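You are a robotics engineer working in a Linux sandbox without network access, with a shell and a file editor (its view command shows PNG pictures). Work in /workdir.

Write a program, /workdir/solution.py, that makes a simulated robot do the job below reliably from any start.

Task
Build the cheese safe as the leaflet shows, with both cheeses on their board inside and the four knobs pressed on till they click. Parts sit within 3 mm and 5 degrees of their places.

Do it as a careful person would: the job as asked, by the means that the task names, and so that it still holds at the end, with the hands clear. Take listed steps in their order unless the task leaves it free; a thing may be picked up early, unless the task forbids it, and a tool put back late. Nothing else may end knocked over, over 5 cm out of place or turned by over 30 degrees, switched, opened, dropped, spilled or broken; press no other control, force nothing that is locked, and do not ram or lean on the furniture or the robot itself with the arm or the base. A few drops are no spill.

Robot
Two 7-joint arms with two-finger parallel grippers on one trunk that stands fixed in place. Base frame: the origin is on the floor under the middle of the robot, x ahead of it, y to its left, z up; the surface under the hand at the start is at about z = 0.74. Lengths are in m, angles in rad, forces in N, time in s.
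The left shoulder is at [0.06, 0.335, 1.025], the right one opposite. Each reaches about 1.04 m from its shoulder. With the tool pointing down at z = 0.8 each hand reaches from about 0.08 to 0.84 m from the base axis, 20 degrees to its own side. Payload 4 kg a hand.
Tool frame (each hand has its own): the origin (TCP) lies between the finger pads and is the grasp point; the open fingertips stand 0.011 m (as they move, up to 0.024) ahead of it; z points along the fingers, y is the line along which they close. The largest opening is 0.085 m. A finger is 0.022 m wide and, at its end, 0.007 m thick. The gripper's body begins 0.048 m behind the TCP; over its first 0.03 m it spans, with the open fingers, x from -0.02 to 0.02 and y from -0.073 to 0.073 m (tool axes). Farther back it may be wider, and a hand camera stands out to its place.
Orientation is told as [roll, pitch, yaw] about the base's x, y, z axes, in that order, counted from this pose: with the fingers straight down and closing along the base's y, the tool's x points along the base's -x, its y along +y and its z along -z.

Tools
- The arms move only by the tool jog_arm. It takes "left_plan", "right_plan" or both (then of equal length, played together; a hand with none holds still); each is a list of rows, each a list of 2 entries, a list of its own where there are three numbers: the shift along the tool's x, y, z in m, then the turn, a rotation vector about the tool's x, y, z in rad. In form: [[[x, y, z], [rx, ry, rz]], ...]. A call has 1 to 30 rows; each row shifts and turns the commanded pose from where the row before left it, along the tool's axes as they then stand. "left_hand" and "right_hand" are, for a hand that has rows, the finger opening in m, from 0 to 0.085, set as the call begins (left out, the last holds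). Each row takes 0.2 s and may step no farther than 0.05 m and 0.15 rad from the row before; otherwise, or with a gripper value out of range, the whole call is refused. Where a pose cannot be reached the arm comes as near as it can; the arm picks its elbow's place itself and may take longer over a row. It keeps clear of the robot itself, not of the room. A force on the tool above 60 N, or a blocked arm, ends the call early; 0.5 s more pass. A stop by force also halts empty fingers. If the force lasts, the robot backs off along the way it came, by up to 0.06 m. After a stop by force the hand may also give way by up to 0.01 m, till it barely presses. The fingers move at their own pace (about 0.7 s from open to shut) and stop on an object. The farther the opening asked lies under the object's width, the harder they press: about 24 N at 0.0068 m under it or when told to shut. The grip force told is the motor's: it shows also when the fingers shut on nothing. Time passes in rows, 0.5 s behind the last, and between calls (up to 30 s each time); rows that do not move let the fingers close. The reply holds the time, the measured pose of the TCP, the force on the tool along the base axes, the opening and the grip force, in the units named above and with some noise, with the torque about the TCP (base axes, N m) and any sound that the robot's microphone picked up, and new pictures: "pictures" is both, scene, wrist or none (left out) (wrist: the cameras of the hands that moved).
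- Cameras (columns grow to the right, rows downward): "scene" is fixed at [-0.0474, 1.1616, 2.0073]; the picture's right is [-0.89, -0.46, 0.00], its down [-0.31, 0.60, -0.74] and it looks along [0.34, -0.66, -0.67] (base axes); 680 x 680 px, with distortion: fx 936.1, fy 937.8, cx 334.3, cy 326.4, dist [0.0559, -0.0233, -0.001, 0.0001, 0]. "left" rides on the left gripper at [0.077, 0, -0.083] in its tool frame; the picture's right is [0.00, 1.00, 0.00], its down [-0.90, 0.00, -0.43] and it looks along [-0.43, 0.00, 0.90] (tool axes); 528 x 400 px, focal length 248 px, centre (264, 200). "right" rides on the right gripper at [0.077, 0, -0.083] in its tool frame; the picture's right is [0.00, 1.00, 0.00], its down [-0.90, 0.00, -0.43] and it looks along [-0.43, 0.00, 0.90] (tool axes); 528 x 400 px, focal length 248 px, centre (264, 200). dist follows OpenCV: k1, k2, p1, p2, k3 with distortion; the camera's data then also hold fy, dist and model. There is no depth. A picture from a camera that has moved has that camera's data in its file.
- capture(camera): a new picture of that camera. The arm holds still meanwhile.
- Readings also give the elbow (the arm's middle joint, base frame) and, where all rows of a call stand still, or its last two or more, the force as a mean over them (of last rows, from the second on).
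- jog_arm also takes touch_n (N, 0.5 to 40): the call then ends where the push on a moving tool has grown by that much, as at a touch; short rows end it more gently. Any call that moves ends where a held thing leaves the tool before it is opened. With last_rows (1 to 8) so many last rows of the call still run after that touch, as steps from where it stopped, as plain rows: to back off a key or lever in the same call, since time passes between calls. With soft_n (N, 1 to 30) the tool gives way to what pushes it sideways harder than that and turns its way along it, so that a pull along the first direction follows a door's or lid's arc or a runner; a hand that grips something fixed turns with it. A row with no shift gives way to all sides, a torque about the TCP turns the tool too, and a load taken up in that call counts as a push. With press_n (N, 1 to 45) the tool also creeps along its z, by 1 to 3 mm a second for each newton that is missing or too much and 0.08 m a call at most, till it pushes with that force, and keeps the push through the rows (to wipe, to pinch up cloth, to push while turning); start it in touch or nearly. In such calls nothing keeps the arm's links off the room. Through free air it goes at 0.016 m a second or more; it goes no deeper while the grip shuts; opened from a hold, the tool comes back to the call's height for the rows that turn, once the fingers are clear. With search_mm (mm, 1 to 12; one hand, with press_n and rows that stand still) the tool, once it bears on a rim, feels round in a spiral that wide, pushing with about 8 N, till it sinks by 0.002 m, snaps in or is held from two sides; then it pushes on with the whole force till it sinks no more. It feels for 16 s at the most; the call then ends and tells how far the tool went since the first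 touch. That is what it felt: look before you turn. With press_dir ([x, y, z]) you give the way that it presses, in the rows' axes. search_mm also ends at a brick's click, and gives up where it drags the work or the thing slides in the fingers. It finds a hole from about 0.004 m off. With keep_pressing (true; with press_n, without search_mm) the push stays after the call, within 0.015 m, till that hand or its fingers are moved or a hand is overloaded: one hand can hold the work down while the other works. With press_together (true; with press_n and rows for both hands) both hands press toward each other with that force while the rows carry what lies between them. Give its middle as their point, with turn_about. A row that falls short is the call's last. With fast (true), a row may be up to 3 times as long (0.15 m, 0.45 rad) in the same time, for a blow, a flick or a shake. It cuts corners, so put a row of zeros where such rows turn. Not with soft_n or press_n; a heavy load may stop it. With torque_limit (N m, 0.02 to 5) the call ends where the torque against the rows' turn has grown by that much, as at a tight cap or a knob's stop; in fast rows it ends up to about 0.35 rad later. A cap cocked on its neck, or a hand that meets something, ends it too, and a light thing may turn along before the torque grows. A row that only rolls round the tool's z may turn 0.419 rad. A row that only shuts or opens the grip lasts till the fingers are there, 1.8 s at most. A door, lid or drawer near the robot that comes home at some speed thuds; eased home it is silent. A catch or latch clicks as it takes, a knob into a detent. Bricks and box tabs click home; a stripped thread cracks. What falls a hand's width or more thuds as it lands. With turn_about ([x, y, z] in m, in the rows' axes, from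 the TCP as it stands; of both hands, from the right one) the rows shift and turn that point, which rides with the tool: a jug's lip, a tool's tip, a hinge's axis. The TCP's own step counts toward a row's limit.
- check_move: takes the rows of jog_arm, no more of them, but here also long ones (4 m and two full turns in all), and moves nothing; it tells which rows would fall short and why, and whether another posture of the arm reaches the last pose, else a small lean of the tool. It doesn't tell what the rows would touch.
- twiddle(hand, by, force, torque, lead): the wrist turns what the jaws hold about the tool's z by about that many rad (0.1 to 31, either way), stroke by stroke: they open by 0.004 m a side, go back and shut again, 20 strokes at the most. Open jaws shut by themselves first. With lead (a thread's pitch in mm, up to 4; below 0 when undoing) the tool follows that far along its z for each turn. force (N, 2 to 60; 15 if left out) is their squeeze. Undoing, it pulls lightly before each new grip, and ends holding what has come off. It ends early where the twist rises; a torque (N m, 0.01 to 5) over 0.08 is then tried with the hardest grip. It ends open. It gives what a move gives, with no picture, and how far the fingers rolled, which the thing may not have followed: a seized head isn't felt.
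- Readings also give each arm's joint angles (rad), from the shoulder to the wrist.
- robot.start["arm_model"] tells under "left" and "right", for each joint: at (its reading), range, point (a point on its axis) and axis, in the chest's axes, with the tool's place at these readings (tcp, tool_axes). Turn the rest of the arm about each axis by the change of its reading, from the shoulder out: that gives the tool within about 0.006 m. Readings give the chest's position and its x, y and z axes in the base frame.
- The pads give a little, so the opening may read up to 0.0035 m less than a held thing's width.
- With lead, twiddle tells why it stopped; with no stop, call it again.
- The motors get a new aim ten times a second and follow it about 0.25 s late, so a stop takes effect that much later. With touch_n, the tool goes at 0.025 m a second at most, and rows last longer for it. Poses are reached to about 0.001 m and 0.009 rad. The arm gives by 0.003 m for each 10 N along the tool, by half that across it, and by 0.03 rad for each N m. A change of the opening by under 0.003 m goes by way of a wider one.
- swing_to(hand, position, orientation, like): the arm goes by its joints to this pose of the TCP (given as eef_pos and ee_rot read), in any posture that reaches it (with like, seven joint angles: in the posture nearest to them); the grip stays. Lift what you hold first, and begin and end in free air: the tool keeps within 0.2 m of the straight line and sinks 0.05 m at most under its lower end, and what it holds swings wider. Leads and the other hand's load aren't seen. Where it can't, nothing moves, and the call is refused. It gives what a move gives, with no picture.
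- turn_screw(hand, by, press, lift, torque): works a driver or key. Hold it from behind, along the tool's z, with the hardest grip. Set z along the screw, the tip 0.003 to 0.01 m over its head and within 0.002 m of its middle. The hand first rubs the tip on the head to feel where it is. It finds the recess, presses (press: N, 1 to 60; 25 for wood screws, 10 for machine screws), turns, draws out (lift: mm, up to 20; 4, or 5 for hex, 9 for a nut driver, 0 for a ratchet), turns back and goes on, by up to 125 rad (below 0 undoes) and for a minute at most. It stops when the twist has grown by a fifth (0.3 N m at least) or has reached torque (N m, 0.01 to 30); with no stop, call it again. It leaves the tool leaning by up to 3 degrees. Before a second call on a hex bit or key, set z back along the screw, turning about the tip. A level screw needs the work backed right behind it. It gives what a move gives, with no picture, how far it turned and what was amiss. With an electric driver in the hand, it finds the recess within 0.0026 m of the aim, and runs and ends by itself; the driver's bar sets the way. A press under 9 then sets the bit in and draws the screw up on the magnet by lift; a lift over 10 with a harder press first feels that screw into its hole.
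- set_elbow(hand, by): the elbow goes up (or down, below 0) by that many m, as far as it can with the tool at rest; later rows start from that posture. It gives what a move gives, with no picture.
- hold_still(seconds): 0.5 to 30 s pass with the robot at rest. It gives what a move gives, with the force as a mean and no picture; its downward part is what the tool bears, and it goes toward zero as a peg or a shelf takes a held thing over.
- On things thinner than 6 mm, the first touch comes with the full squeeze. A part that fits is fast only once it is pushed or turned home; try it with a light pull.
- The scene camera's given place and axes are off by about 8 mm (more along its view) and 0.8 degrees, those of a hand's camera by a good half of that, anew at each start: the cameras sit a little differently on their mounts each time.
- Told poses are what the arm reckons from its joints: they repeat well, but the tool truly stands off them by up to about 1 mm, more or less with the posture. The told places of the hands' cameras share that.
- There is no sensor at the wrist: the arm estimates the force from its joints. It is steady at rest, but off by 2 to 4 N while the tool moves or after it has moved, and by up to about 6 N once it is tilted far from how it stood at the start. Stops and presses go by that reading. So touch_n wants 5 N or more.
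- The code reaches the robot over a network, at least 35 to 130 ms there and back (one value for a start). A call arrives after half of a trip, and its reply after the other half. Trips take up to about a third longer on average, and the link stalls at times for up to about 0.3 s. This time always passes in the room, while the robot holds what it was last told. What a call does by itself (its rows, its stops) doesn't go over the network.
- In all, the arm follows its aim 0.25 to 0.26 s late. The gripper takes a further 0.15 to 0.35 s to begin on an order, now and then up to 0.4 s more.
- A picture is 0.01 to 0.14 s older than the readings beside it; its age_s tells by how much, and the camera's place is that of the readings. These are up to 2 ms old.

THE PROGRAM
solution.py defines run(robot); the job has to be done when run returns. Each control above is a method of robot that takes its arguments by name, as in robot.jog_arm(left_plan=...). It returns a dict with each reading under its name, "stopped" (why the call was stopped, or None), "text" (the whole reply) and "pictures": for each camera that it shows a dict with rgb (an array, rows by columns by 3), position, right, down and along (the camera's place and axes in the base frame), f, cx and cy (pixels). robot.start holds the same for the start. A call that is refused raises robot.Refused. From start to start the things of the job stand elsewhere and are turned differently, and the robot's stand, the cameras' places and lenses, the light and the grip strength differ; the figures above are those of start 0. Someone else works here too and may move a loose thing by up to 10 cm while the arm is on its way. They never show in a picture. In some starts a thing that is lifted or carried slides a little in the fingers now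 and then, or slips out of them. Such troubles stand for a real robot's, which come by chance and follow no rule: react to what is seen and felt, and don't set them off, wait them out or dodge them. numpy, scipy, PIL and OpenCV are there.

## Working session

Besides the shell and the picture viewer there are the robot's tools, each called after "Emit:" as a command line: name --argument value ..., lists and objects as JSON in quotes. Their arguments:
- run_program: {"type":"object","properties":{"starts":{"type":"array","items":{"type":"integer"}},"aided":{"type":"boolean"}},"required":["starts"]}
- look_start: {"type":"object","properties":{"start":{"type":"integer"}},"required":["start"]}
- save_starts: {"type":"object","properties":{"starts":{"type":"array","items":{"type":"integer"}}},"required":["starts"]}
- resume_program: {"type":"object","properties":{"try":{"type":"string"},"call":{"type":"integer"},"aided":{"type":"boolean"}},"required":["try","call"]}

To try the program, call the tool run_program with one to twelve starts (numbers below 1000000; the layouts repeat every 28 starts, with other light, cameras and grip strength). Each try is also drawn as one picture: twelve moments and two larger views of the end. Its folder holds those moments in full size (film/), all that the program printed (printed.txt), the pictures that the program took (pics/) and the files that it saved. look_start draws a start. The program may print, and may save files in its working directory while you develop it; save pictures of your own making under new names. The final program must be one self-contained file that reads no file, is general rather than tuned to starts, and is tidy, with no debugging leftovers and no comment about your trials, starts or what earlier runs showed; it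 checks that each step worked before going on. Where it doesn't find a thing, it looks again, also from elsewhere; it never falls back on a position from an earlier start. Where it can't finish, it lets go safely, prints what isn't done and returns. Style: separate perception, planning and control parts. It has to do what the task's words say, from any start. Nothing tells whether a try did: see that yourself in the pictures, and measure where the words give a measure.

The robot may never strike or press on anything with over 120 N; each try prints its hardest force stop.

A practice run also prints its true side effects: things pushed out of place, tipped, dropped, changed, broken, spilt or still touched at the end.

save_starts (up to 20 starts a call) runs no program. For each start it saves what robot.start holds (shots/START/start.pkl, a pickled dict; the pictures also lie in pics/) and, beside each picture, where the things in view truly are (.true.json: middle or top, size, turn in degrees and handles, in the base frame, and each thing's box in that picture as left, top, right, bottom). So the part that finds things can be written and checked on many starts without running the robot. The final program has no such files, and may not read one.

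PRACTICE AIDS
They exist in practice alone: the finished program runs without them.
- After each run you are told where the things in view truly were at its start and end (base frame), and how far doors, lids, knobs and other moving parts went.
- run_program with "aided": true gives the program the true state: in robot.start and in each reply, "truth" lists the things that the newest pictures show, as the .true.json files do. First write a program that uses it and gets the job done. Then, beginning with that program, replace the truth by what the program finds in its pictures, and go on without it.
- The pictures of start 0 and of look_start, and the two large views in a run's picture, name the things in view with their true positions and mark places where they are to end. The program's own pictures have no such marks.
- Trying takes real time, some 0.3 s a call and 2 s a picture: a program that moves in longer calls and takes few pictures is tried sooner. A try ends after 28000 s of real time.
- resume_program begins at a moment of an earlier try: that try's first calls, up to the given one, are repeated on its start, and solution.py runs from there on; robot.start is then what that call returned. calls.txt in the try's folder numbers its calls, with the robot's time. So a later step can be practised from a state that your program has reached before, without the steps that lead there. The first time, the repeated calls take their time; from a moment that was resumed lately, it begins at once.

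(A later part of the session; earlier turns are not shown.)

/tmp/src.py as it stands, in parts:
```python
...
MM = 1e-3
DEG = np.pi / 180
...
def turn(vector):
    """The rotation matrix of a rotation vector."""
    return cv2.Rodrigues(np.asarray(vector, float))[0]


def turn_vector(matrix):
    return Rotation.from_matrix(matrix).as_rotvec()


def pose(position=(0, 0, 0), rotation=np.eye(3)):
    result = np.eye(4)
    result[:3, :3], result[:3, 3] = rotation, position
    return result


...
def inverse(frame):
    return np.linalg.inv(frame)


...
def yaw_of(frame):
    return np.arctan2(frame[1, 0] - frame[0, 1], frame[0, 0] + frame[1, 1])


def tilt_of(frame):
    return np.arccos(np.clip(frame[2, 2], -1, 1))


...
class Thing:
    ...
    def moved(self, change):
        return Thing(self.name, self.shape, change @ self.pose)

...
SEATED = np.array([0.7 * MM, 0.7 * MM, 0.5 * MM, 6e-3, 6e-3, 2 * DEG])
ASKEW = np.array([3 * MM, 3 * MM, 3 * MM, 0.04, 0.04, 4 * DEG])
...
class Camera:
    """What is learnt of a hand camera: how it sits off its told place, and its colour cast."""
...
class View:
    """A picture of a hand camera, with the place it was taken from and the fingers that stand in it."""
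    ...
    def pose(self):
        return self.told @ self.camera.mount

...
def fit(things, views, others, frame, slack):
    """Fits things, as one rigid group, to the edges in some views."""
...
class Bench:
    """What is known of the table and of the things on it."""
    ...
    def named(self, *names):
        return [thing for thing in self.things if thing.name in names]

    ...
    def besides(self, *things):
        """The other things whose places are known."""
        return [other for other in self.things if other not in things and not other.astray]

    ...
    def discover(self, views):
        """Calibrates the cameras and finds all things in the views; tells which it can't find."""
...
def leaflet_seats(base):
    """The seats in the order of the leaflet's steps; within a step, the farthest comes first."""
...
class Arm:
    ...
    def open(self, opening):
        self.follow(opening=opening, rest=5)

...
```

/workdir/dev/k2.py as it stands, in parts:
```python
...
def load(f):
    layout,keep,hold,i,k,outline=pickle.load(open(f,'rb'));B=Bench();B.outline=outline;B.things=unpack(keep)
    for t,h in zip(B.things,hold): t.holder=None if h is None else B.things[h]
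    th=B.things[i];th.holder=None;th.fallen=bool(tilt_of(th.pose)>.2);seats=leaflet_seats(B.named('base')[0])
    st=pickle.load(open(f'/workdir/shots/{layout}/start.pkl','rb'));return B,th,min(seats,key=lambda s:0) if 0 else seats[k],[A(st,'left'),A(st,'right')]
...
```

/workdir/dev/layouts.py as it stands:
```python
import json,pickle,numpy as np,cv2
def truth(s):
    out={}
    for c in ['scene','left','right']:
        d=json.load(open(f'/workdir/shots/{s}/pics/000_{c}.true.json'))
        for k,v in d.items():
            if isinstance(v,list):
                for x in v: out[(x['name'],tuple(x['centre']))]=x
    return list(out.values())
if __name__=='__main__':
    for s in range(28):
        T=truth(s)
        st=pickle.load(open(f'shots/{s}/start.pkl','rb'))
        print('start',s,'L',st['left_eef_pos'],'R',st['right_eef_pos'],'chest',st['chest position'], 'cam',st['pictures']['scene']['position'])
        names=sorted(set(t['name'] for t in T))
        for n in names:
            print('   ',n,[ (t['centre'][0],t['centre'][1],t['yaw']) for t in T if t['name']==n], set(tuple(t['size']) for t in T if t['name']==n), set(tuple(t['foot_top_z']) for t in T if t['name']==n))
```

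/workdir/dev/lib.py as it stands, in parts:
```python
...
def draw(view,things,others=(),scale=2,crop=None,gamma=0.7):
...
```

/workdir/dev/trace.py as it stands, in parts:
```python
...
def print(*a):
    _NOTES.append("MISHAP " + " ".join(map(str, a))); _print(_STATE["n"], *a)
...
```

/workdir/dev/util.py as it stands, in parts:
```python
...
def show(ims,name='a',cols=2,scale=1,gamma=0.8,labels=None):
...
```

Emit:
run_program --starts '[203,204,205,206,207,208,209,210,211,212,213,214]'

```text
start 203: the program ran to its end; ended at 1290 s after 422 calls; force stops 0; side effects: none; picture: runs/035_start203/film.png
truly, at the start (base frame, m): cheese safe base middle [0.652, -0.228, 0.757], turned -177.0 degrees; corner post middle [0.504, 0.1, 0.811], turned -118.0 degrees; corner post middle [0.481, 0.056, 0.811], turned -118.0 degrees; corner post middle [0.457, 0.012, 0.811], turned -118.0 degrees; corner post middle [0.434, -0.032, 0.811], turned -118.0 degrees; short gauze panel middle [0.555, -0.444, 0.792], turned -109.0 degrees; short gauze panel middle [0.593, -0.457, 0.792], turned -109.0 degrees; long gauze panel middle [0.631, -0.471, 0.792], turned -109.0 degrees; long gauze panel middle [0.668, -0.484, 0.792], turned -109.0 degrees; cheese board middle [0.442, -0.237, 0.758], turned -79.0 degrees; small goat cheese middle [0.754, -0.67, 0.755], turned 119.0 degrees; small goat cheese middle [0.451, -0.355, 0.755], turned 173.0 degrees; cheese safe roof middle [0.713, 0.091, 0.761], turned 2.0 degrees; wooden knob middle [0.726, 0.314, 0.753], turned -168.0 degrees; wooden knob middle [0.566, 0.314, 0.753], turned 45.0 degrees; wooden knob middle [0.518, 0.203, 0.753], turned 56.0 degrees
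truly, at the end (base frame, m): cheese safe base middle [0.652, -0.228, 0.757], turned -177.0 degrees; corner post middle [0.73, -0.169, 0.816], turned -177.0 degrees; corner post middle [0.57, -0.176, 0.816], turned -87.0 degrees; corner post middle [0.575, -0.288, 0.816], turned 3.0 degrees; short gauze panel middle [0.732, -0.225, 0.813], turned -88.0 degrees; short gauze panel middle [0.573, -0.233, 0.813], turned -87.0 degrees; long gauze panel middle [0.656, -0.284, 0.813], turned -177.0 degrees; long gauze panel middle [0.65, -0.173, 0.813], turned -177.0 degrees; cheese board middle [0.652, -0.229, 0.787], turned 2.0 degrees; small goat cheese middle [0.618, -0.23, 0.793], turned 168.0 degrees; small goat cheese middle [0.685, -0.227, 0.793], turned -170.0 degrees; cheese safe roof middle [0.652, -0.228, 0.88], turned 3.0 degrees; wooden knob middle [0.57, -0.176, 0.882], turned 149.0 degrees; wooden knob middle [0.575, -0.288, 0.882], turned 18.0 degrees; wooden knob middle [0.735, -0.281, 0.882], turned 29.0 degrees; wooden knob middle [0.73, -0.169, 0.882], turned -171.0 degrees
the short panel fell out of the fingers; looking again
the right arm was stopped on its way; trying again
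the short panel needs a closer look; looking again
the knob fell out of the fingers; looking again
the knob needs a closer look; looking again
the cheese safe is built

start 204: the program ran to its end; ended at 1911 s after 506 calls; force stops 0; side effects: none; picture: runs/035_start204/film.png
truly, at the start (base frame, m): cheese safe base middle [0.673, -0.156, 0.757], turned -91.0 degrees; corner post middle [0.525, 0.181, 0.811], turned -105.0 degrees; corner post middle [0.513, 0.133, 0.811], turned -105.0 degrees; corner post middle [0.5, 0.085, 0.811], turned -105.0 degrees; corner post middle [0.487, 0.036, 0.811], turned -105.0 degrees; short gauze panel middle [0.604, -0.41, 0.792], turned -82.0 degrees; short gauze panel middle [0.644, -0.405, 0.792], turned -82.0 degrees; long gauze panel middle [0.683, -0.399, 0.792], turned -82.0 degrees; long gauze panel middle [0.723, -0.394, 0.792], turned -82.0 degrees; cheese board middle [0.495, -0.381, 0.758], turned -49.0 degrees; small goat cheese middle [0.503, -0.559, 0.755], turned -130.0 degrees; small goat cheese middle [0.76, -0.574, 0.755], turned -43.0 degrees; cheese safe roof middle [0.699, 0.084, 0.761], turned 86.0 degrees; wooden knob middle [0.618, 0.243, 0.753], turned -179.0 degrees; wooden knob middle [0.815, 0.19, 0.753], turned -3.0 degrees; wooden knob middle [0.744, 0.318, 0.753], turned 67.0 degrees
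truly, at the end (base frame, m): cheese safe base middle [0.673, -0.156, 0.757], turned -91.0 degrees; corner post middle [0.525, 0.181, 0.811], turned -105.0 degrees; corner post middle [0.513, 0.133, 0.811], turned -105.0 degrees; corner post middle [0.5, 0.085, 0.811], turned -105.0 degrees; corner post middle [0.487, 0.036, 0.811], turned -105.0 degrees; short gauze panel middle [0.604, -0.41, 0.792], turned -82.0 degrees; short gauze panel middle [0.644, -0.405, 0.792], turned -82.0 degrees; long gauze panel middle [0.683, -0.399, 0.792], turned -82.0 degrees; long gauze panel middle [0.723, -0.394, 0.792], turned -82.0 degrees; cheese board middle [0.675, -0.156, 0.787], turned -90.0 degrees; small goat cheese middle [0.674, -0.19, 0.793], turned -83.0 degrees; small goat cheese middle [0.674, -0.122, 0.793], turned 47.0 degrees; cheese safe roof middle [0.699, 0.084, 0.761], turned 86.0 degrees; wooden knob middle [0.618, 0.243, 0.753], turned -179.0 degrees; wooden knob middle [0.815, 0.19, 0.753], turned -3.0 degrees; wooden knob middle [0.744, 0.318, 0.753], turned 67.0 degrees
the cheese fell out of the fingers; looking again
the cheese needs a closer look; looking again
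the cheese needs a closer look; looking again
the cheese needs a closer look; looking again
the cheese needs a closer look; looking again
the cheese needs a closer look; looking again
the cheese needs a closer look; looking again
the cheese needs a closer look; looking again
the cheese needs a closer look; looking again
the cheese needs a closer look; looking again
the cheese needs a closer look; looking again
the cheese needs a closer look; looking again
the cheese needs a closer look; looking again
the cheese needs a closer look; looking again
the cheese needs a closer look; looking again
stopping: giving up on a cheese
not in place: cheese, post, post, post, post, short panel, short panel, long panel, long panel, roof, knob, knob, knob, knob

start 205: the program ran to its end; ended at 1432 s after 421 calls; force stops 0; side effects: none; picture: runs/035_start205/film.png
truly, at the start (base frame, m): cheese safe base middle [0.611, -0.113, 0.757], turned 84.0 degrees; corner post middle [0.431, 0.241, 0.811], turned -86.0 degrees; corner post middle [0.434, 0.191, 0.811], turned -86.0 degrees; corner post middle [0.438, 0.141, 0.811], turned -86.0 degrees; corner post middle [0.442, 0.091, 0.811], turned -86.0 degrees; short gauze panel middle [0.59, -0.335, 0.792], turned -90.0 degrees; short gauze panel middle [0.63, -0.335, 0.792], turned -90.0 degrees; long gauze panel middle [0.67, -0.335, 0.792], turned -90.0 degrees; long gauze panel middle [0.71, -0.335, 0.792], turned -90.0 degrees; cheese board middle [0.448, -0.36, 0.758], turned -170.0 degrees; small goat cheese middle [0.789, -0.523, 0.755], turned -105.0 degrees; small goat cheese middle [0.621, -0.499, 0.755], turned 13.0 degrees; cheese safe roof middle [0.626, 0.111, 0.761], turned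 167.0 degrees; wooden knob middle [0.699, 0.291, 0.753], turned 115.0 degrees; wooden knob middle [0.666, 0.353, 0.753], turned -111.0 degrees; wooden knob middle [0.49, 0.339, 0.753], turned 56.0 degrees
truly, at the end (base frame, m): cheese safe base middle [0.611, -0.113, 0.757], turned 84.0 degrees; corner post middle [0.563, -0.027, 0.816], turned -96.0 degrees; corner post middle [0.547, -0.187, 0.817], turned -5.0 degrees; short gauze panel middle [0.62, -0.033, 0.813], turned -6.0 degrees; short gauze panel middle [0.603, -0.192, 0.813], turned -6.0 degrees; long gauze panel middle [0.555, -0.106, 0.813], turned 84.0 degrees; cheese board middle [0.611, -0.112, 0.787], turned -96.0 degrees; small goat cheese middle [0.608, -0.146, 0.793], turned -20.0 degrees; small goat cheese middle [0.616, -0.08, 0.793], turned 97.0 degrees; cheese safe roof middle [0.611, -0.112, 0.88], turned 84.0 degrees; wooden knob middle [0.547, -0.187, 0.882], turned 123.0 degrees; wooden knob middle [0.563, -0.027, 0.882], turned -118.0 degrees; wooden knob middle [0.675, -0.039, 0.882], turned 55.0 degrees; wooden knob middle [0.659, -0.198, 0.882], turned 143.0 degrees
the knob fell out of the fingers; looking again
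the knob fell out of the fingers; looking again
the cheese safe is built

start 206: the program ran to its end; ended at 824 s after 273 calls; force stops 0; side effects: none; picture: runs/035_start206/film.png
truly, at the start (base frame, m): cheese safe base middle [0.574, -0.156, 0.757], turned 150.0 degrees; corner post middle [0.494, 0.197, 0.811], turned -89.0 degrees; corner post middle [0.495, 0.147, 0.811], turned -89.0 degrees; corner post middle [0.496, 0.097, 0.811], turned -89.0 degrees; corner post middle [0.497, 0.047, 0.811], turned -89.0 degrees; short gauze panel middle [0.621, -0.432, 0.792], turned -84.0 degrees; short gauze panel middle [0.661, -0.428, 0.792], turned -84.0 degrees; long gauze panel middle [0.701, -0.423, 0.792], turned -84.0 degrees; long gauze panel middle [0.741, -0.419, 0.792], turned -84.0 degrees; cheese board middle [0.43, -0.531, 0.758], turned -106.0 degrees; small goat cheese middle [0.456, -0.358, 0.755], turned 23.0 degrees; small goat cheese middle [0.573, -0.689, 0.755], turned -91.0 degrees; cheese safe roof middle [0.627, 0.101, 0.761], turned -88.0 degrees; wooden knob middle [0.8, 0.23, 0.753], turned -143.0 degrees; wooden knob middle [0.797, 0.158, 0.753], turned 178.0 degrees; wooden knob middle [0.814, 0.288, 0.753], turned 29.0 degrees
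truly, at the end (base frame, m): cheese safe base middle [0.574, -0.156, 0.757], turned 150.0 degrees; corner post middle [0.615, -0.244, 0.816], turned 59.0 degrees; corner post middle [0.477, -0.164, 0.817], turned -30.0 degrees; short gauze panel middle [0.505, -0.116, 0.813], turned 60.0 degrees; long gauze panel middle [0.547, -0.204, 0.813], turned -30.0 degrees; cheese board middle [0.574, -0.156, 0.787], turned -30.0 degrees; cheese safe roof middle [0.574, -0.156, 0.88], turned -30.0 degrees; wooden knob middle [0.477, -0.164, 0.882], turned -158.0 degrees; wooden knob middle [0.671, -0.147, 0.882], turned 148.0 degrees; wooden knob middle [0.615, -0.244, 0.882], turned -1.0 degrees; wooden knob middle [0.533, -0.068, 0.882], turned 3.0 degrees
the cheese safe is built

start 207: the program ran to its end; ended at 1043 s after 322 calls; force stops 0; side effects: none; picture: runs/035_start207/film.png
truly, at the start (base frame, m): cheese safe base middle [0.476, -0.045, 0.757], turned 179.0 degrees; corner post middle [0.459, 0.238, 0.811], turned -97.0 degrees; corner post middle [0.454, 0.188, 0.811], turned -97.0 degrees; corner post middle [0.448, 0.138, 0.811], turned -97.0 degrees; corner post middle [0.442, 0.089, 0.811], turned -97.0 degrees; short gauze panel middle [0.582, -0.343, 0.792], turned -87.0 degrees; short gauze panel middle [0.622, -0.341, 0.792], turned -87.0 degrees; long gauze panel middle [0.662, -0.338, 0.792], turned -87.0 degrees; long gauze panel middle [0.702, -0.336, 0.792], turned -87.0 degrees; cheese board middle [0.399, -0.243, 0.758], turned -64.0 degrees; small goat cheese middle [0.511, -0.21, 0.755], turned -125.0 degrees; small goat cheese middle [0.457, -0.412, 0.755], turned -75.0 degrees; cheese safe roof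 middle [0.594, 0.198, 0.761], turned -90.0 degrees; wooden knob middle [0.55, 0.406, 0.753], turned 145.0 degrees; wooden knob middle [0.381, 0.089, 0.753], turned -78.0 degrees; wooden knob middle [0.752, 0.156, 0.753], turned -63.0 degrees
truly, at the end (base frame, m): cheese safe base middle [0.476, -0.045, 0.757], turned 179.0 degrees; corner post middle [0.395, -0.1, 0.817], turned -1.0 degrees; long gauze panel middle [0.475, -0.102, 0.813], turned -1.0 degrees; cheese board middle [0.476, -0.045, 0.787], turned -1.0 degrees; small goat cheese middle [0.441, -0.045, 0.793], turned -46.0 degrees; cheese safe roof middle [0.476, -0.046, 0.88], turned 179.0 degrees; wooden knob middle [0.557, 0.009, 0.882], turned 99.0 degrees; wooden knob middle [0.395, -0.1, 0.882], turned -123.0 degrees; wooden knob middle [0.397, 0.011, 0.882], turned -64.0 degrees; wooden knob middle [0.555, -0.103, 0.882], turned -123.0 degrees
the roof isn't where it was; looking again
the cheese safe is built

start 208: the program ran to its end; ended at 1097 s after 349 calls; force stops 0; side effects: none; picture: runs/035_start208/film.png
truly, at the start (base frame, m): cheese safe base middle [0.56, -0.168, 0.757], turned -9.0 degrees; corner post middle [0.506, 0.177, 0.811], turned -121.0 degrees; corner post middle [0.48, 0.135, 0.811], turned -121.0 degrees; corner post middle [0.454, 0.092, 0.811], turned -121.0 degrees; corner post middle [0.428, 0.049, 0.811], turned -121.0 degrees; short gauze panel middle [0.593, -0.37, 0.792], turned -89.0 degrees; short gauze panel middle [0.633, -0.37, 0.792], turned -89.0 degrees; long gauze panel middle [0.673, -0.369, 0.792], turned -89.0 degrees; long gauze panel middle [0.713, -0.369, 0.792], turned -89.0 degrees; cheese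 board middle [0.462, -0.343, 0.758], turned -6.0 degrees; small goat cheese middle [0.794, -0.496, 0.755], turned 16.0 degrees; small goat cheese middle [0.635, -0.504, 0.755], turned 5.0 degrees; cheese safe roof middle [0.645, 0.105, 0.761], turned -90.0 degrees; wooden knob middle [0.776, 0.117, 0.753], turned -170.0 degrees; wooden knob middle [0.697, 0.314, 0.753], turned -26.0 degrees; wooden knob middle [0.51, 0.302, 0.753], turned 152.0 degrees
truly, at the end (base frame, m): cheese safe base middle [0.56, -0.168, 0.757], turned -9.0 degrees; corner post middle [0.648, -0.125, 0.816], turned 171.0 degrees; corner post middle [0.63, -0.236, 0.816], turned 81.0 degrees; corner post middle [0.489, -0.101, 0.816], turned -99.0 degrees; corner post middle [0.472, -0.211, 0.816], turned -9.0 degrees; short gauze panel middle [0.639, -0.18, 0.813], turned 81.0 degrees; short gauze panel middle [0.481, -0.156, 0.813], turned 81.0 degrees; long gauze panel middle [0.568, -0.113, 0.813], turned -9.0 degrees; long gauze panel middle [0.551, -0.223, 0.813], turned -8.0 degrees; cheese board middle [0.56, -0.168, 0.787], turned -9.0 degrees; small goat cheese middle [0.526, -0.163, 0.793], turned 37.0 degrees; small goat cheese middle [0.593, -0.173, 0.793], turned 117.0 degrees; cheese safe roof middle [0.56, -0.168, 0.88], turned 171.0 degrees; wooden knob middle [0.648, -0.125, 0.882], turned -23.0 degrees; wooden knob middle [0.489, -0.101, 0.882], turned -78.0 degrees; wooden knob middle [0.63, -0.236, 0.882], turned -171.0 degrees
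the knob fell out of the fingers; looking again
the knob needs a closer look; looking again
the cheese safe is built

start 209: the program ran to its end; ended at 982 s after 306 calls; force stops 0; side effects: none; picture: runs/035_start209/film.png
truly, at the start (base frame, m): cheese safe base middle [0.546, -0.145, 0.757], turned 137.0 degrees; corner post middle [0.471, 0.2, 0.811], turned -110.0 degrees; corner post middle [0.454, 0.153, 0.811], turned -110.0 degrees; corner post middle [0.437, 0.106, 0.811], turned -110.0 degrees; corner post middle [0.42, 0.059, 0.811], turned -110.0 degrees; short gauze panel middle [0.593, -0.387, 0.792], turned -109.0 degrees; short gauze panel middle [0.631, -0.4, 0.792], turned -109.0 degrees; long gauze panel middle [0.669, -0.413, 0.792], turned -109.0 degrees; long gauze panel middle [0.707, -0.426, 0.792], turned -109.0 degrees; cheese board middle [0.43, -0.37, 0.758], turned 32.0 degrees; small goat cheese middle [0.526, -0.612, 0.755], turned -121.0 degrees; small goat cheese middle [0.493, -0.506, 0.755], turned 70.0 degrees; cheese safe roof middle [0.643, 0.137, 0.761], turned -85.0 degrees; wooden knob middle [0.558, 0.289, 0.753], turned -159.0 degrees; wooden knob middle [0.83, 0.255, 0.753], turned 68.0 degrees; wooden knob middle [0.504, 0.336, 0.753], turned 14.0 degrees
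truly, at the end (base frame, m): cheese safe base middle [0.546, -0.145, 0.757], turned 137.0 degrees; corner post middle [0.567, -0.241, 0.816], turned 47.0 degrees; corner post middle [0.45, -0.132, 0.816], turned -43.0 degrees; short gauze panel middle [0.488, -0.091, 0.813], turned -133.0 degrees; long gauze panel middle [0.508, -0.187, 0.813], turned 137.0 degrees; cheese board middle [0.546, -0.145, 0.787], turned 138.0 degrees; small goat cheese middle [0.52, -0.122, 0.793], turned 57.0 degrees; cheese safe roof middle [0.547, -0.145, 0.88], turned -43.0 degrees; wooden knob middle [0.643, -0.158, 0.882], turned -158.0 degrees; wooden knob middle [0.567, -0.241, 0.882], turned 40.0 degrees; wooden knob middle [0.525, -0.05, 0.882], turned -14.0 degrees; wooden knob middle [0.45, -0.132, 0.882], turned 165.0 degrees
the board isn't where it was; looking again
the cheese safe is built

start 210: the program ran to its end; ended at 992 s after 307 calls; force stops 0; side effects: none; picture: runs/035_start210/film.png
truly, at the start (base frame, m): cheese safe base middle [0.553, 0.01, 0.757], turned -163.0 degrees; corner post middle [0.513, 0.31, 0.811], turned -100.0 degrees; corner post middle [0.504, 0.261, 0.811], turned -100.0 degrees; corner post middle [0.495, 0.212, 0.811], turned -100.0 degrees; corner post middle [0.486, 0.163, 0.811], turned -100.0 degrees; short gauze panel middle [0.615, -0.248, 0.792], turned -92.0 degrees; short gauze panel middle [0.655, -0.249, 0.792], turned -92.0 degrees; long gauze panel middle [0.695, -0.25, 0.792], turned -92.0 degrees; long gauze panel middle [0.735, -0.252, 0.792], turned -92.0 degrees; cheese board middle [0.49, -0.21, 0.758], turned 28.0 degrees; small goat cheese middle [0.481, -0.48, 0.755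], turned 128.0 degrees; small goat cheese middle [0.514, -0.355, 0.755], turned -93.0 degrees; cheese safe roof middle [0.645, 0.255, 0.761], turned -90.0 degrees; wooden knob middle [0.777, 0.354, 0.753], turned 130.0 degrees; wooden knob middle [0.709, 0.403, 0.753], turned -73.0 degrees; wooden knob middle [0.777, 0.113, 0.753], turned 177.0 degrees
truly, at the end (base frame, m): cheese safe base middle [0.553, 0.01, 0.757], turned -163.0 degrees; corner post middle [0.46, 0.041, 0.816], turned -73.0 degrees; corner post middle [0.493, -0.066, 0.816], turned 17.0 degrees; corner post middle [0.614, 0.087, 0.816], turned -163.0 degrees; long gauze panel middle [0.537, 0.064, 0.813], turned -163.0 degrees; cheese board middle [0.553, 0.01, 0.787], turned 17.0 degrees; cheese safe roof middle [0.553, 0.01, 0.88], turned -163.0 degrees; wooden knob middle [0.493, -0.066, 0.882], turned 86.0 degrees; wooden knob middle [0.614, 0.087, 0.882], turned -86.0 degrees; wooden knob middle [0.46, 0.041, 0.882], turned -167.0 degrees; wooden knob middle [0.646, -0.021, 0.882], turned -171.0 degrees
the board isn't where it was; looking again
the cheese safe is built

start 211: the program ran to its end; ended at 849 s after 290 calls; force stops 0; side effects: none; picture: runs/035_start211/film.png
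truly, at the start (base frame, m): cheese safe base middle [0.54, -0.134, 0.757], turned 179.0 degrees; corner post middle [0.539, 0.235, 0.811], turned -104.0 degrees; corner post middle [0.527, 0.187, 0.811], turned -104.0 degrees; corner post middle [0.516, 0.138, 0.811], turned -104.0 degrees; corner post middle [0.504, 0.09, 0.811], turned -104.0 degrees; short gauze panel middle [0.704, -0.302, 0.792], turned -88.0 degrees; short gauze panel middle [0.744, -0.3, 0.792], turned -88.0 degrees; long gauze panel middle [0.784, -0.299, 0.792], turned -88.0 degrees; long gauze panel middle [0.824, -0.298, 0.792], turned -88.0 degrees; cheese board middle [0.764, -0.109, 0.758], turned 93.0 degrees; small goat cheese middle [0.566, -0.519, 0.755], turned -94.0 degrees; small goat cheese middle [0.564, -0.33, 0.755], turned -118.0 degrees; cheese safe roof middle [0.691, 0.111, 0.761], turned -107.0 degrees; wooden knob middle [0.865, 0.219, 0.753], turned 35.0 degrees; wooden knob middle [0.572, 0.36, 0.753], turned 81.0 degrees; wooden knob middle [0.562, 0.405, 0.753], turned 151.0 degrees
truly, at the end (base frame, m): cheese safe base middle [0.54, -0.134, 0.757], turned 179.0 degrees; corner post middle [0.459, -0.189, 0.816], turned -1.0 degrees; corner post middle [0.461, -0.077, 0.816], turned -91.0 degrees; long gauze panel middle [0.539, -0.19, 0.813], turned 179.0 degrees; cheese board middle [0.541, -0.133, 0.787], turned 179.0 degrees; small goat cheese middle [0.506, -0.133, 0.793], turned -65.0 degrees; cheese safe roof middle [0.54, -0.134, 0.88], turned 179.0 degrees; wooden knob middle [0.459, -0.189, 0.882], turned -57.0 degrees; wooden knob middle [0.619, -0.191, 0.882], turned 80.0 degrees; wooden knob middle [0.461, -0.077, 0.882], turned 105.0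 degrees; wooden knob middle [0.621, -0.079, 0.882], turned -39.0 degrees
the cheese safe is built

start 212: the program ran to its end; ended at 950 s after 318 calls; force stops 0; side effects: none; picture: runs/035_start212/film.png
truly, at the start (base frame, m): cheese safe base middle [0.588, -0.182, 0.757], turned 14.0 degrees; corner post middle [0.445, 0.186, 0.811], turned -67.0 degrees; corner post middle [0.465, 0.14, 0.811], turned -67.0 degrees; corner post middle [0.484, 0.094, 0.811], turned -67.0 degrees; corner post middle [0.504, 0.048, 0.811], turned -67.0 degrees; short gauze panel middle [0.622, -0.425, 0.792], turned -82.0 degrees; short gauze panel middle [0.662, -0.419, 0.792], turned -82.0 degrees; long gauze panel middle [0.701, -0.414, 0.792], turned -82.0 degrees; long gauze panel middle [0.741, -0.409, 0.792], turned -82.0 degrees; cheese board middle [0.449, -0.417, 0.758], turned 54.0 degrees; small goat cheese middle [0.635, -0.587, 0.755], turned 83.0 degrees; small goat cheese middle [0.754, -0.169, 0.755], turned -105.0 degrees; cheese safe roof middle [0.636, 0.087, 0.761], turned -88.0 degrees; wooden knob middle [0.628, 0.238, 0.753], turned 176.0 degrees; wooden knob middle [0.694, 0.244, 0.753], turned 85.0 degrees; wooden knob middle [0.749, -0.011, 0.753], turned -16.0 degrees
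truly, at the end (base frame, m): cheese safe base middle [0.583, -0.188, 0.757], turned 13.0 degrees; corner post middle [0.674, -0.224, 0.816], turned 103.0 degrees; corner post middle [0.492, -0.152, 0.816], turned -77.0 degrees; corner post middle [0.519, -0.261, 0.816], turned 13.0 degrees; short gauze panel middle [0.506, -0.207, 0.813], turned 104.0 degrees; long gauze panel middle [0.596, -0.242, 0.813], turned 14.0 degrees; cheese board middle [0.584, -0.189, 0.787], turned 14.0 degrees; small goat cheese middle [0.55, -0.197, 0.793], turned -121.0 degrees; cheese safe roof middle [0.583, -0.188, 0.88], turned -166.0 degrees; wooden knob middle [0.492, -0.152, 0.882], turned 145.0 degrees; wooden knob middle [0.647, -0.115, 0.882], turned 54.0 degrees; wooden knob middle [0.674, -0.224, 0.882], turned -32.0 degrees; wooden knob middle [0.519, -0.261, 0.882], turned -125.0 degrees
the board doesn't go in; trying again
the cheese can't be drawn out; looking again
the cheese safe is built

start 213: the program ran to its end; ended at 961 s after 330 calls; force stops 0; side effects: none; picture: runs/035_start213/film.png
truly, at the start (base frame, m): cheese safe base middle [0.709, -0.176, 0.757], turned 4.0 degrees; corner post middle [0.534, 0.129, 0.811], turned -90.0 degrees; corner post middle [0.534, 0.079, 0.811], turned -90.0 degrees; corner post middle [0.534, 0.029, 0.811], turned -90.0 degrees; corner post middle [0.534, -0.021, 0.811], turned -90.0 degrees; short gauze panel middle [0.62, -0.427, 0.792], turned -77.0 degrees; short gauze panel middle [0.659, -0.419, 0.792], turned -77.0 degrees; long gauze panel middle [0.698, -0.41, 0.792], turned -77.0 degrees; long gauze panel middle [0.737, -0.401, 0.792], turned -77.0 degrees; cheese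 board middle [0.528, -0.163, 0.758], turned 91.0 degrees; small goat cheese middle [0.737, -0.567, 0.755], turned -57.0 degrees; small goat cheese middle [0.831, -0.529, 0.755], turned -38.0 degrees; cheese safe roof middle [0.665, 0.074, 0.761], turned -93.0 degrees; wooden knob middle [0.76, 0.272, 0.753], turned -99.0 degrees; wooden knob middle [0.568, 0.216, 0.753], turned 15.0 degrees; wooden knob middle [0.785, -0.023, 0.753], turned -2.0 degrees
truly, at the end (base frame, m): cheese safe base middle [0.635, -0.197, 0.757], turned 3.0 degrees; corner post middle [0.713, -0.137, 0.817], turned -178.0 degrees; corner post middle [0.552, -0.145, 0.816], turned -87.0 degrees; corner post middle [0.557, -0.256, 0.817], turned 3.0 degrees; short gauze panel middle [0.554, -0.2, 0.813], turned 93.0 degrees; long gauze panel middle [0.637, -0.252, 0.813], turned 2.0 degrees; long gauze panel middle [0.631, -0.141, 0.813], turned 3.0 degrees; cheese safe roof middle [0.635, -0.197, 0.88], turned -178.0 degrees; wooden knob middle [0.552, -0.145, 0.882], turned -97.0 degrees; wooden knob middle [0.717, -0.249, 0.882], turned -12.0 degrees; wooden knob middle [0.713, -0.137, 0.882], turned -49.0 degrees; wooden knob middle [0.557, -0.256, 0.882], turned -38.0 degrees
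the board doesn't go in; trying again
the roof fell out of the fingers; looking again
the cheese safe is built

start 214: the program ran to its end; ended at 883 s after 287 calls; force stops 0; side effects: none; picture: runs/035_start214/film.png
truly, at the start (base frame, m): cheese safe base middle [0.677, -0.069, 0.757], turned -88.0 degrees; corner post middle [0.52, 0.288, 0.811], turned -79.0 degrees; corner post middle [0.529, 0.239, 0.811], turned -79.0 degrees; corner post middle [0.539, 0.19, 0.811], turned -79.0 degrees; corner post middle [0.548, 0.141, 0.811], turned -79.0 degrees; short gauze panel middle [0.625, -0.283, 0.792], turned -95.0 degrees; short gauze panel middle [0.665, -0.286, 0.792], turned -95.0 degrees; long gauze panel middle [0.705, -0.29, 0.792], turned -95.0 degrees; long gauze panel middle [0.745, -0.293, 0.792], turned -95.0 degrees; cheese board middle [0.498, -0.229, 0.758], turned -33.0 degrees; small goat cheese middle [0.623, -0.456, 0.755], turned 47.0 degrees; small goat cheese middle [0.834, -0.409, 0.755], turned 145.0 degrees; cheese safe roof middle [0.756, 0.147, 0.761], turned 174.0 degrees; wooden knob middle [0.578, 0.463, 0.753], turned 2.0 degrees; wooden knob middle [0.612, 0.324, 0.753], turned 10.0 degrees; wooden knob middle [0.705, 0.266, 0.753], turned 32.0 degrees
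truly, at the end (base frame, m): cheese safe base middle [0.677, -0.069, 0.757], turned -88.0 degrees; corner post middle [0.731, 0.013, 0.816], turned -178.0 degrees; corner post middle [0.619, 0.009, 0.817], turned -88.0 degrees; corner post middle [0.624, -0.15, 0.816], turned 2.0 degrees; long gauze panel middle [0.621, -0.071, 0.813], turned -88.0 degrees; cheese safe roof middle [0.678, -0.069, 0.88], turned 92.0 degrees; wooden knob middle [0.736, -0.146, 0.882], turned -56.0 degrees; wooden knob middle [0.731, 0.013, 0.882], turned -3.0 degrees; wooden knob middle [0.624, -0.15, 0.882], turned -11.0 degrees; wooden knob middle [0.619, 0.009, 0.882], turned -168.0 degrees
the cheese safe is built
```

View /workdir/runs/035_start204/film.png

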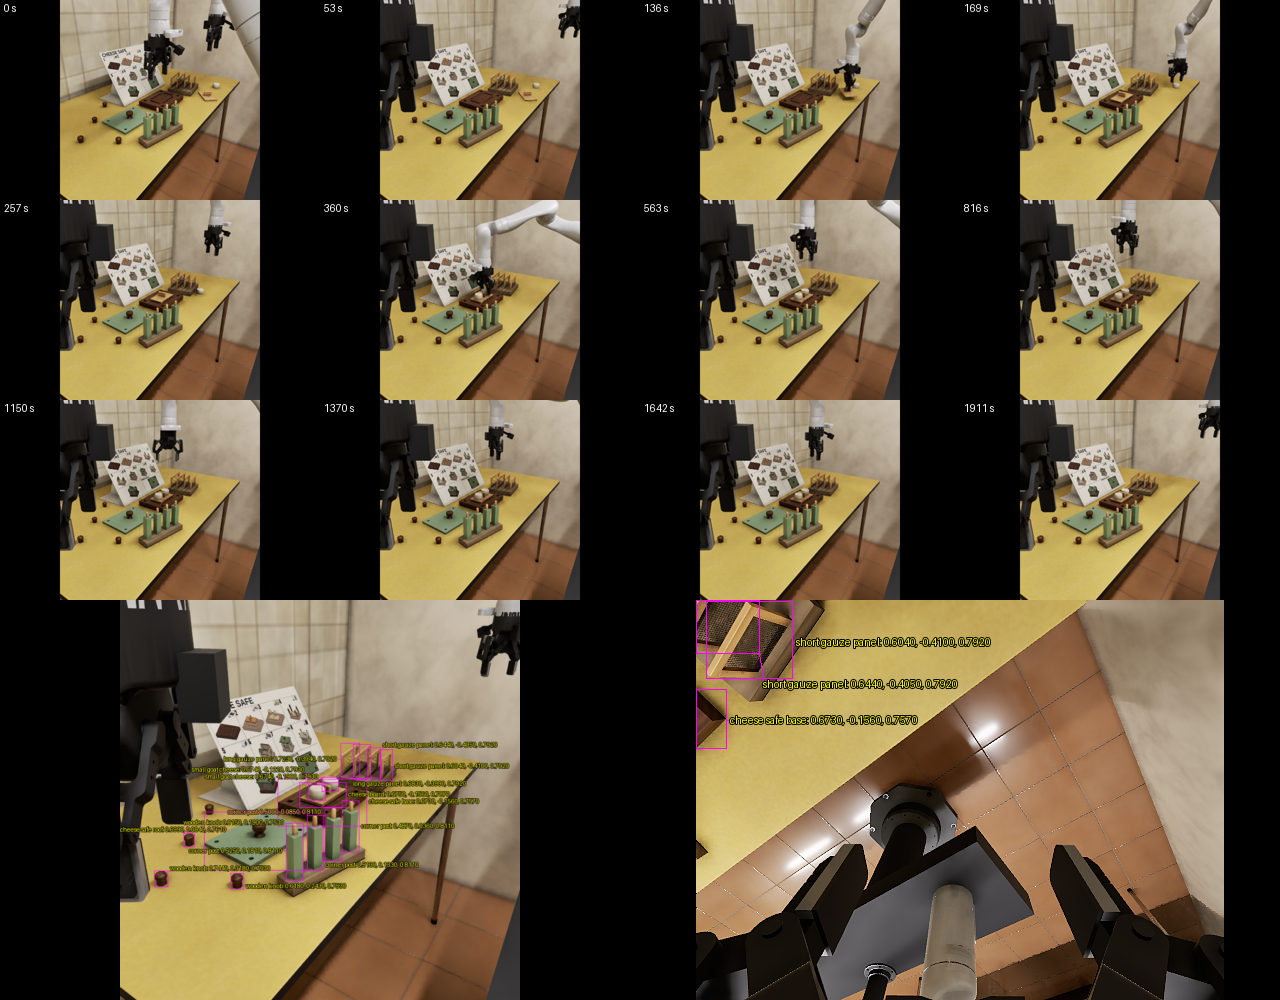

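```bash
cd /workdir/runs/035_start204; ls; ls pics | wc -l; ls pics | grep png | head -70 | tr '\n' ' '; sed -n 1,110p calls.txt | cut -c1-110; cat /workdir/dev/util.py
```

```text
calls.txt
film
film.png
pics
printed.txt
solution.py
394
000_left.png 000_right.png 000_scene.png 005_left.png 008_left.png 011_left.png 014_left.png 018_right.png 021_right.png 024_right.png 027_right.png 030_right.png 033_right.png 037_right.png 038_right.png 040_right.png 044_right.png 050_right.png 053_right.png 062_right.png 065_right.png 067_right.png 072_right.png 075_right.png 079_right.png 082_right.png 087_right.png 090_right.png 092_right.png 099_right.png 100_right.png 101_right.png 105_right.png 110_right.png 112_right.png 121_right.png 122_right.png 123_right.png 127_right.png 131_right.png 133_right.png 136_right.png 140_right.png 143_right.png 145_right.png 151_right.png 152_right.png 153_right.png 157_right.png 161_right.png 163_right.png 165_right.png 170_right.png 173_right.png 175_right.png 181_right.png 182_right.png 183_right.png 186_right.png 191_right.png 193_right.png 195_right.png 200_right.png 204_right.png 206_right.png 212_right.png 213_right.png 214_right.png 217_right.png 222_right.png 1 7.5 s swing_to
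2 16.1 s swing_to
3 16.9 s jog_arm
4 22.5 s swing_to
5 23.3 s jog_arm
6 33.8 s swing_to
7 34.5 s jog_arm
8 46.5 s swing_to
9 47.3 s jog_arm
10 53.3 s swing_to
11 55.6 s swing_to
12 56.3 s jog_arm
13 61.5 s swing_to
14 62.3 s jog_arm
15 72.8 s swing_to
16 73.6 s jog_arm
17 85.7 s swing_to
18 86.4 s jog_arm
19 121.0 s jog_arm
20 129.6 s jog_arm
21 130.3 s jog_arm
22 132.2 s jog_arm
23 134.6 s jog_arm
24 136.4 s jog_arm
25 142.2 s jog_arm
26 144.2 s jog_arm
27 145.9 s jog_arm
28 147.1 s jog_arm
29 148.6 s jog_arm
30 150.5 s jog_arm
31 151.8 s jog_arm
32 154.9 s jog_arm
33 158.0 s swing_to
34 160.5 s jog_arm
35 168.2 s jog_arm
36 169.0 s jog_arm
37 171.0 s jog_arm
38 173.2 s jog_arm
39 174.5 s jog_arm
40 176.3 s jog_arm
41 178.0 s jog_arm
42 180.7 s jog_arm
43 182.1 s hold_still
44 184.5 s jog_arm
45 185.4 s jog_arm
46 188.6 s jog_arm
47 189.5 s jog_arm
48 195.1 s jog_arm
49 196.1 s jog_arm
50 197.3 s jog_arm
51 209.7 s swing_to
52 211.0 s jog_arm
53 213.9 s jog_arm
54 226.6 s jog_arm
55 227.5 s jog_arm
56 228.7 s jog_arm
57 232.2 s swing_to
58 233.6 s jog_arm
59 236.5 s jog_arm
60 242.1 s jog_arm
61 243.0 s jog_arm
62 244.3 s jog_arm
63 256.6 s swing_to
64 257.9 s jog_arm
65 260.9 s jog_arm
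66 273.6 s jog_arm
67 279.1 s jog_arm
68 280.1 s jog_arm
69 282.1 s jog_arm
70 284.3 s jog_arm
71 285.6 s jog_arm
72 287.4 s jog_arm
73 289.1 s jog_arm
74 295.7 s jog_arm
75 297.2 s jog_arm
76 300.4 s jog_arm
77 302.0 s jog_arm
78 303.2 s jog_arm
79 305.3 s jog_arm
80 306.9 s jog_arm
81 311.1 s jog_arm
82 321.9 s swing_to
83 323.9 s jog_arm
84 331.5 s jog_arm
85 332.3 s jog_arm
86 334.3 s jog_arm
87 335.3 s jog_arm
88 337.3 s jog_arm
89 338.6 s jog_arm
90 341.0 s jog_arm
91 342.4 s hold_still
92 344.1 s jog_arm
93 350.7 s jog_arm
94 353.7 s jog_arm
95 356.9 s jog_arm
96 358.4 s jog_arm
97 359.6 s jog_arm
98 361.8 s jog_arm
99 363.3 s jog_arm
100 365.3 s jog_arm
101 368.3 s swing_to
102 370.1 s jog_arm
103 373.0 s jog_arm
104 376.2 s jog_arm
105 377.1 s jog_arm
106 382.7 s jog_arm
107 383.7 s jog_arm
108 384.9 s jog_arm
109 397.9 s swing_to
110 399.2 s jog_arm
import pickle,numpy as np,cv2
def shots(run):
    L=pickle.load(open(f'/workdir/runs/{run}/log.pkl','rb'));out=[]
    for e in L:
        for k,p in (e['out'].get('pictures') or {}).items():
            out.append(dict(tag=e['tag'],side=k,pic=p,out=e['out']))
    return out
def show(ims,name='a',cols=2,scale=1,gamma=0.8,labels=None):
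    o=[]
    for i,im in enumerate(ims):
        im=(255*(im/255.)**gamma).astype(np.uint8)
        im=cv2.resize(np.ascontiguousarray(im[...,::-1]),None,fx=scale,fy=scale,interpolation=cv2.INTER_CUBIC)
        cv2.putText(im,str(labels[i] if labels is not None else i),(4,18),0,0.6,(0,0,255),2);o.append(im)
    H=max(x.shape[0] for x in o);W=max(x.shape[1] for x in o)
    o=[cv2.copyMakeBorder(x,0,H-x.shape[0],0,W-x.shape[1],0) for x in o]
    while len(o)%cols:o.append(o[0]*0)
    cv2.imwrite(f'/workdir/dev/{name}.png',np.vstack([np.hstack(o[i:i+cols]) for i in range(0,len(o),cols)]))
import glob
def rundir(run):
    return glob.glob(f'/workdir/runs/{int(run):03d}_*')[0] if str(run).isdigit() else f'/workdir/runs/{run}'
def load_log(run):
    L=pickle.load(open(rundir(run)+'/log.pkl','rb'))
    for e in L:
        if isinstance(e[2],dict):
            for p in (e[2].get('pictures') or {}).values():
                if 'png' in p: p['rgb']=cv2.imdecode(p.pop('png'),1)
    return L
def pics(run):
    return [dict(n=e[3],side=k,pic=p,out=e[2]) for e in load_log(run)[1:] if isinstance(e[2],dict) for k,p in (e[2].get('pictures') or {}).items()]
```

```bash
cd /workdir/dev; cat ../runs/035_start204/pics/101_right.json; python - <<'E'
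from util import *
ims=[cv2.imread(f'/workdir/runs/035_start204/pics/{n:03d}_right.png')[...,::-1] for n in (37,72,79,99,100,101,105,110,112,121,122,123)]
show(ims,cols=4,scale=0.75,gamma=1,labels=(37,72,79,99,100,101,105,110,112,121,122,123))
E
```

```text
{"position": [0.6919, -0.0572, 0.8966], "right": [0.9631, -0.2689, -0.0035], "down": [-0.2512, -0.9039, 0.3461], "along": [-0.0962, -0.3325, -0.9382], "f": 247.6, "cx": 264.0, "cy": 200.0, "age_s": 0.019}
```

View /workdir/dev/a.png

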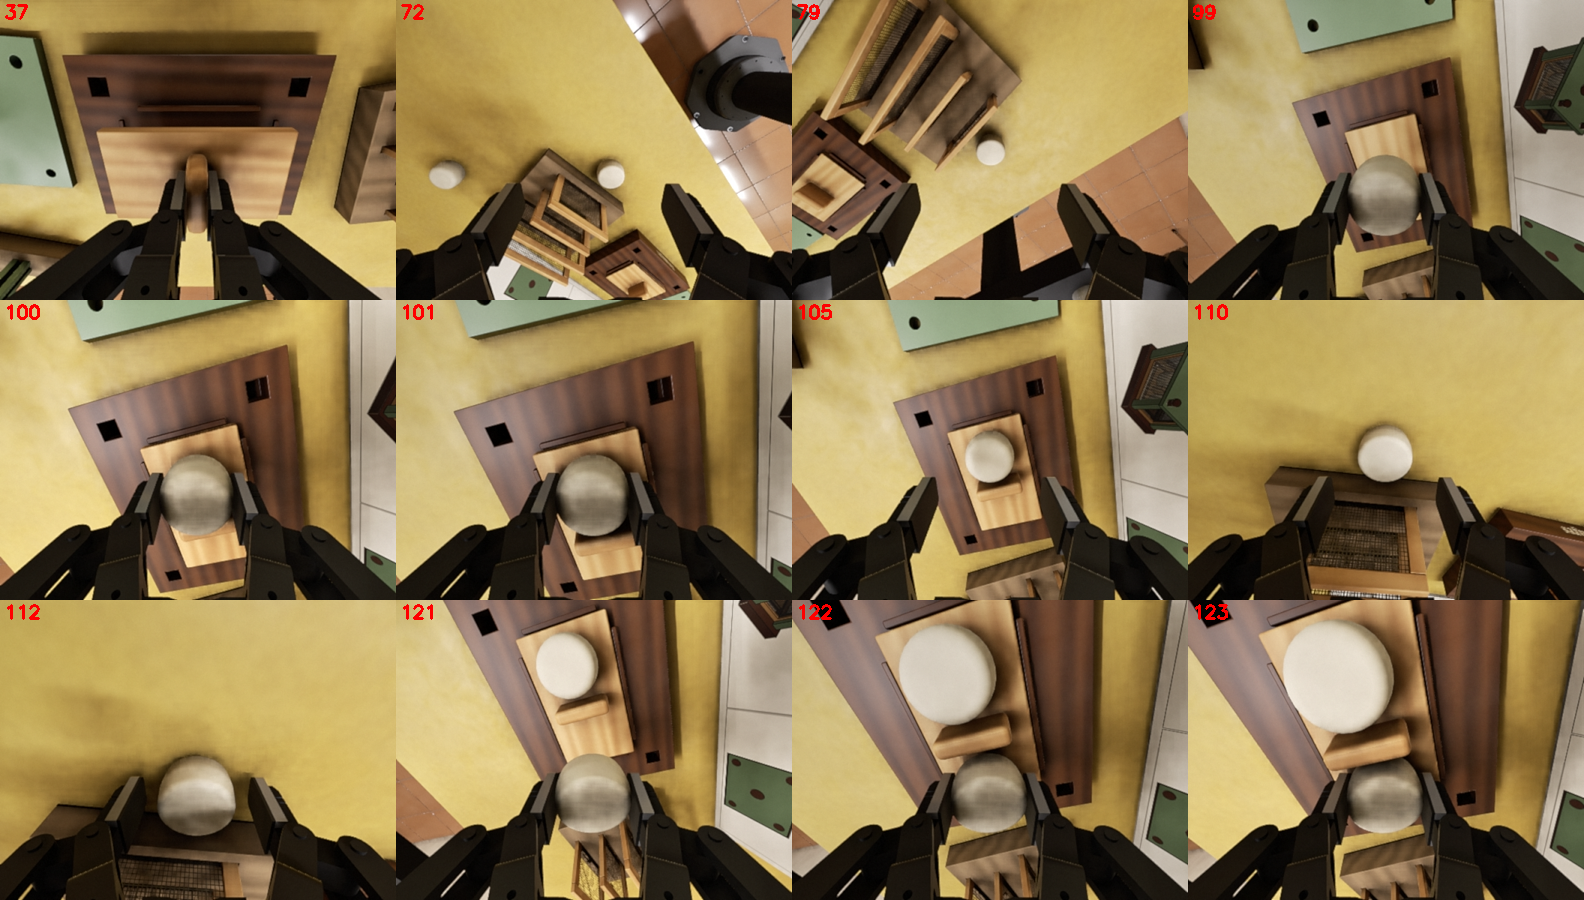

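```bash
cd /workdir/dev; cat > f1.py <<'E'
# views from the pictures of a run without a log
from lib import *
import json
def plain_view(run,n,side,cams,opening):
    f=f'/workdir/runs/{run}/pics/{n:03d}_{side}';p=json.load(open(f+'.json'));p['rgb']=cv2.imread(f+'.png')[...,::-1]
    R=np.array([p['right'],p['down'],p['along']]).T;C=pose(p['position'],turn(turn_vector(R)))
    M=pose((0.077,0,-0.083),np.array([[0,1,0],[-0.9,0,-0.43],[-0.43,0,0.9]]).T/np.array([1,np.hypot(.9,.43),np.hypot(.9,.43)]))
    return View(p,cams[side],C@inverse(M),opening)
def surveyed(run):
    cams={'left':Camera(),'right':Camera()};names=sorted(os.path.basename(f)[:-4] for f in glob.glob(f'/workdir/runs/{run}/pics/*.png'))[3:11]
    views=[plain_view(run,int(n[:3]),n[4:],cams,.085) for n in names];B=Bench();print(B.discover(views));return B,cams
import os
E
python - <<'E'
from f1 import *
run='035_start204'
B,cams=surveyed(run)
pickle.dump(([(t.name,t.pose) for t in B.things],B.height,B.outline,{k:(c.mount,c.balance) for k,c in cams.items()}),open('/tmp/204.pkl','wb'))
print(B.height,{k:c.mount[:3,3].round(4) for k,c in cams.items()})
base=B.named('base')[0];print(base.centre,yaw_of(base.pose)/DEG)
seats=leaflet_seats(base)
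board=B.named('board')[0];board.pose=seats[0].goal;board.holder=base;seats[0].part=board
for s,c in zip(seats[1:3],B.named('cheese')): c.pose=s.goal;c.holder=base;s.part=c
ims=[]
for n in (105,127,157,186,217):
    v=plain_view(run,n,'right',cams,.0665)
    for s in seats[1:3]:
        c=s.part;c.pose=s.goal
        for sl in (SEATED,ASKEW):
            f=fit([c],[v],B.besides(c),c.pose,sl);t=c.moved(f.change)
            print(n,'%.2f'%f.support,f.samples,((t.centre-c.centre)/MM).round(1),round(tilt_of(t.pose)/DEG,1),end=' | ')
        print()
    ims.append(draw(v,[base,board,*B.named('cheese')],scale=2,gamma=1))
show(ims[1:],cols=2,scale=.75,gamma=1)
E
```

```text
[]
0.7401334337501253 {'left': array([-0.0009,  0.0024,  0.0085]), 'right': array([0.0012, 0.0013, 0.0033])}
[ 0.67392889 -0.1561923   0.75472776] 89.43997498258565
105 0.83 82 [-0.2  0.2  0.6] 0.1 | 105 0.87 84 [-0.2  0.5  1.2] 1.6 | 
105 0.14 71 [0.6 0.1 0. ] 0.1 | 105 0.14 88 [ 7.1 -3.4  6.5] 1.0 | 
127 0.76 68 [-0.6  0.2  0.3] 0.1 | 127 0.78 66 [-0.6  0.2  0.3] 1.7 | 
127 0.64 82 [-0.   0.   1.4] 0.1 | 127 0.88 78 [0.1 1.2 3.8] 1.4 | 
157 0.79 57 [-0.6  0.3  0.1] 0.1 | 157 0.82 61 [-0.5  0.3  0.1] 1.5 | 
157 0.68 84 [ 0.1 -0.2  1.6] 0.1 | 157 0.87 89 [0.2 0.8 4. ] 1.3 | 
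186 0.78 55 [-0.4  0.4  0. ] 0.1 | 186 0.80 63 [-0.3  0.3  0. ] 2.0 | 
186 0.65 87 [0.9 0.  1.5] 0.1 | 186 0.88 87 [1.1 1.2 4.1] 0.9 | 
217 0.79 54 [-0.3  0.5  0.1] 0.1 | 217 0.81 59 [-0.3  0.5 -0. ] 1.3 | 
217 0.67 85 [ 0.2 -0.2  1.6] 0.1 | 217 0.87 87 [0.5 0.8 3.8] 1.6 | 
```

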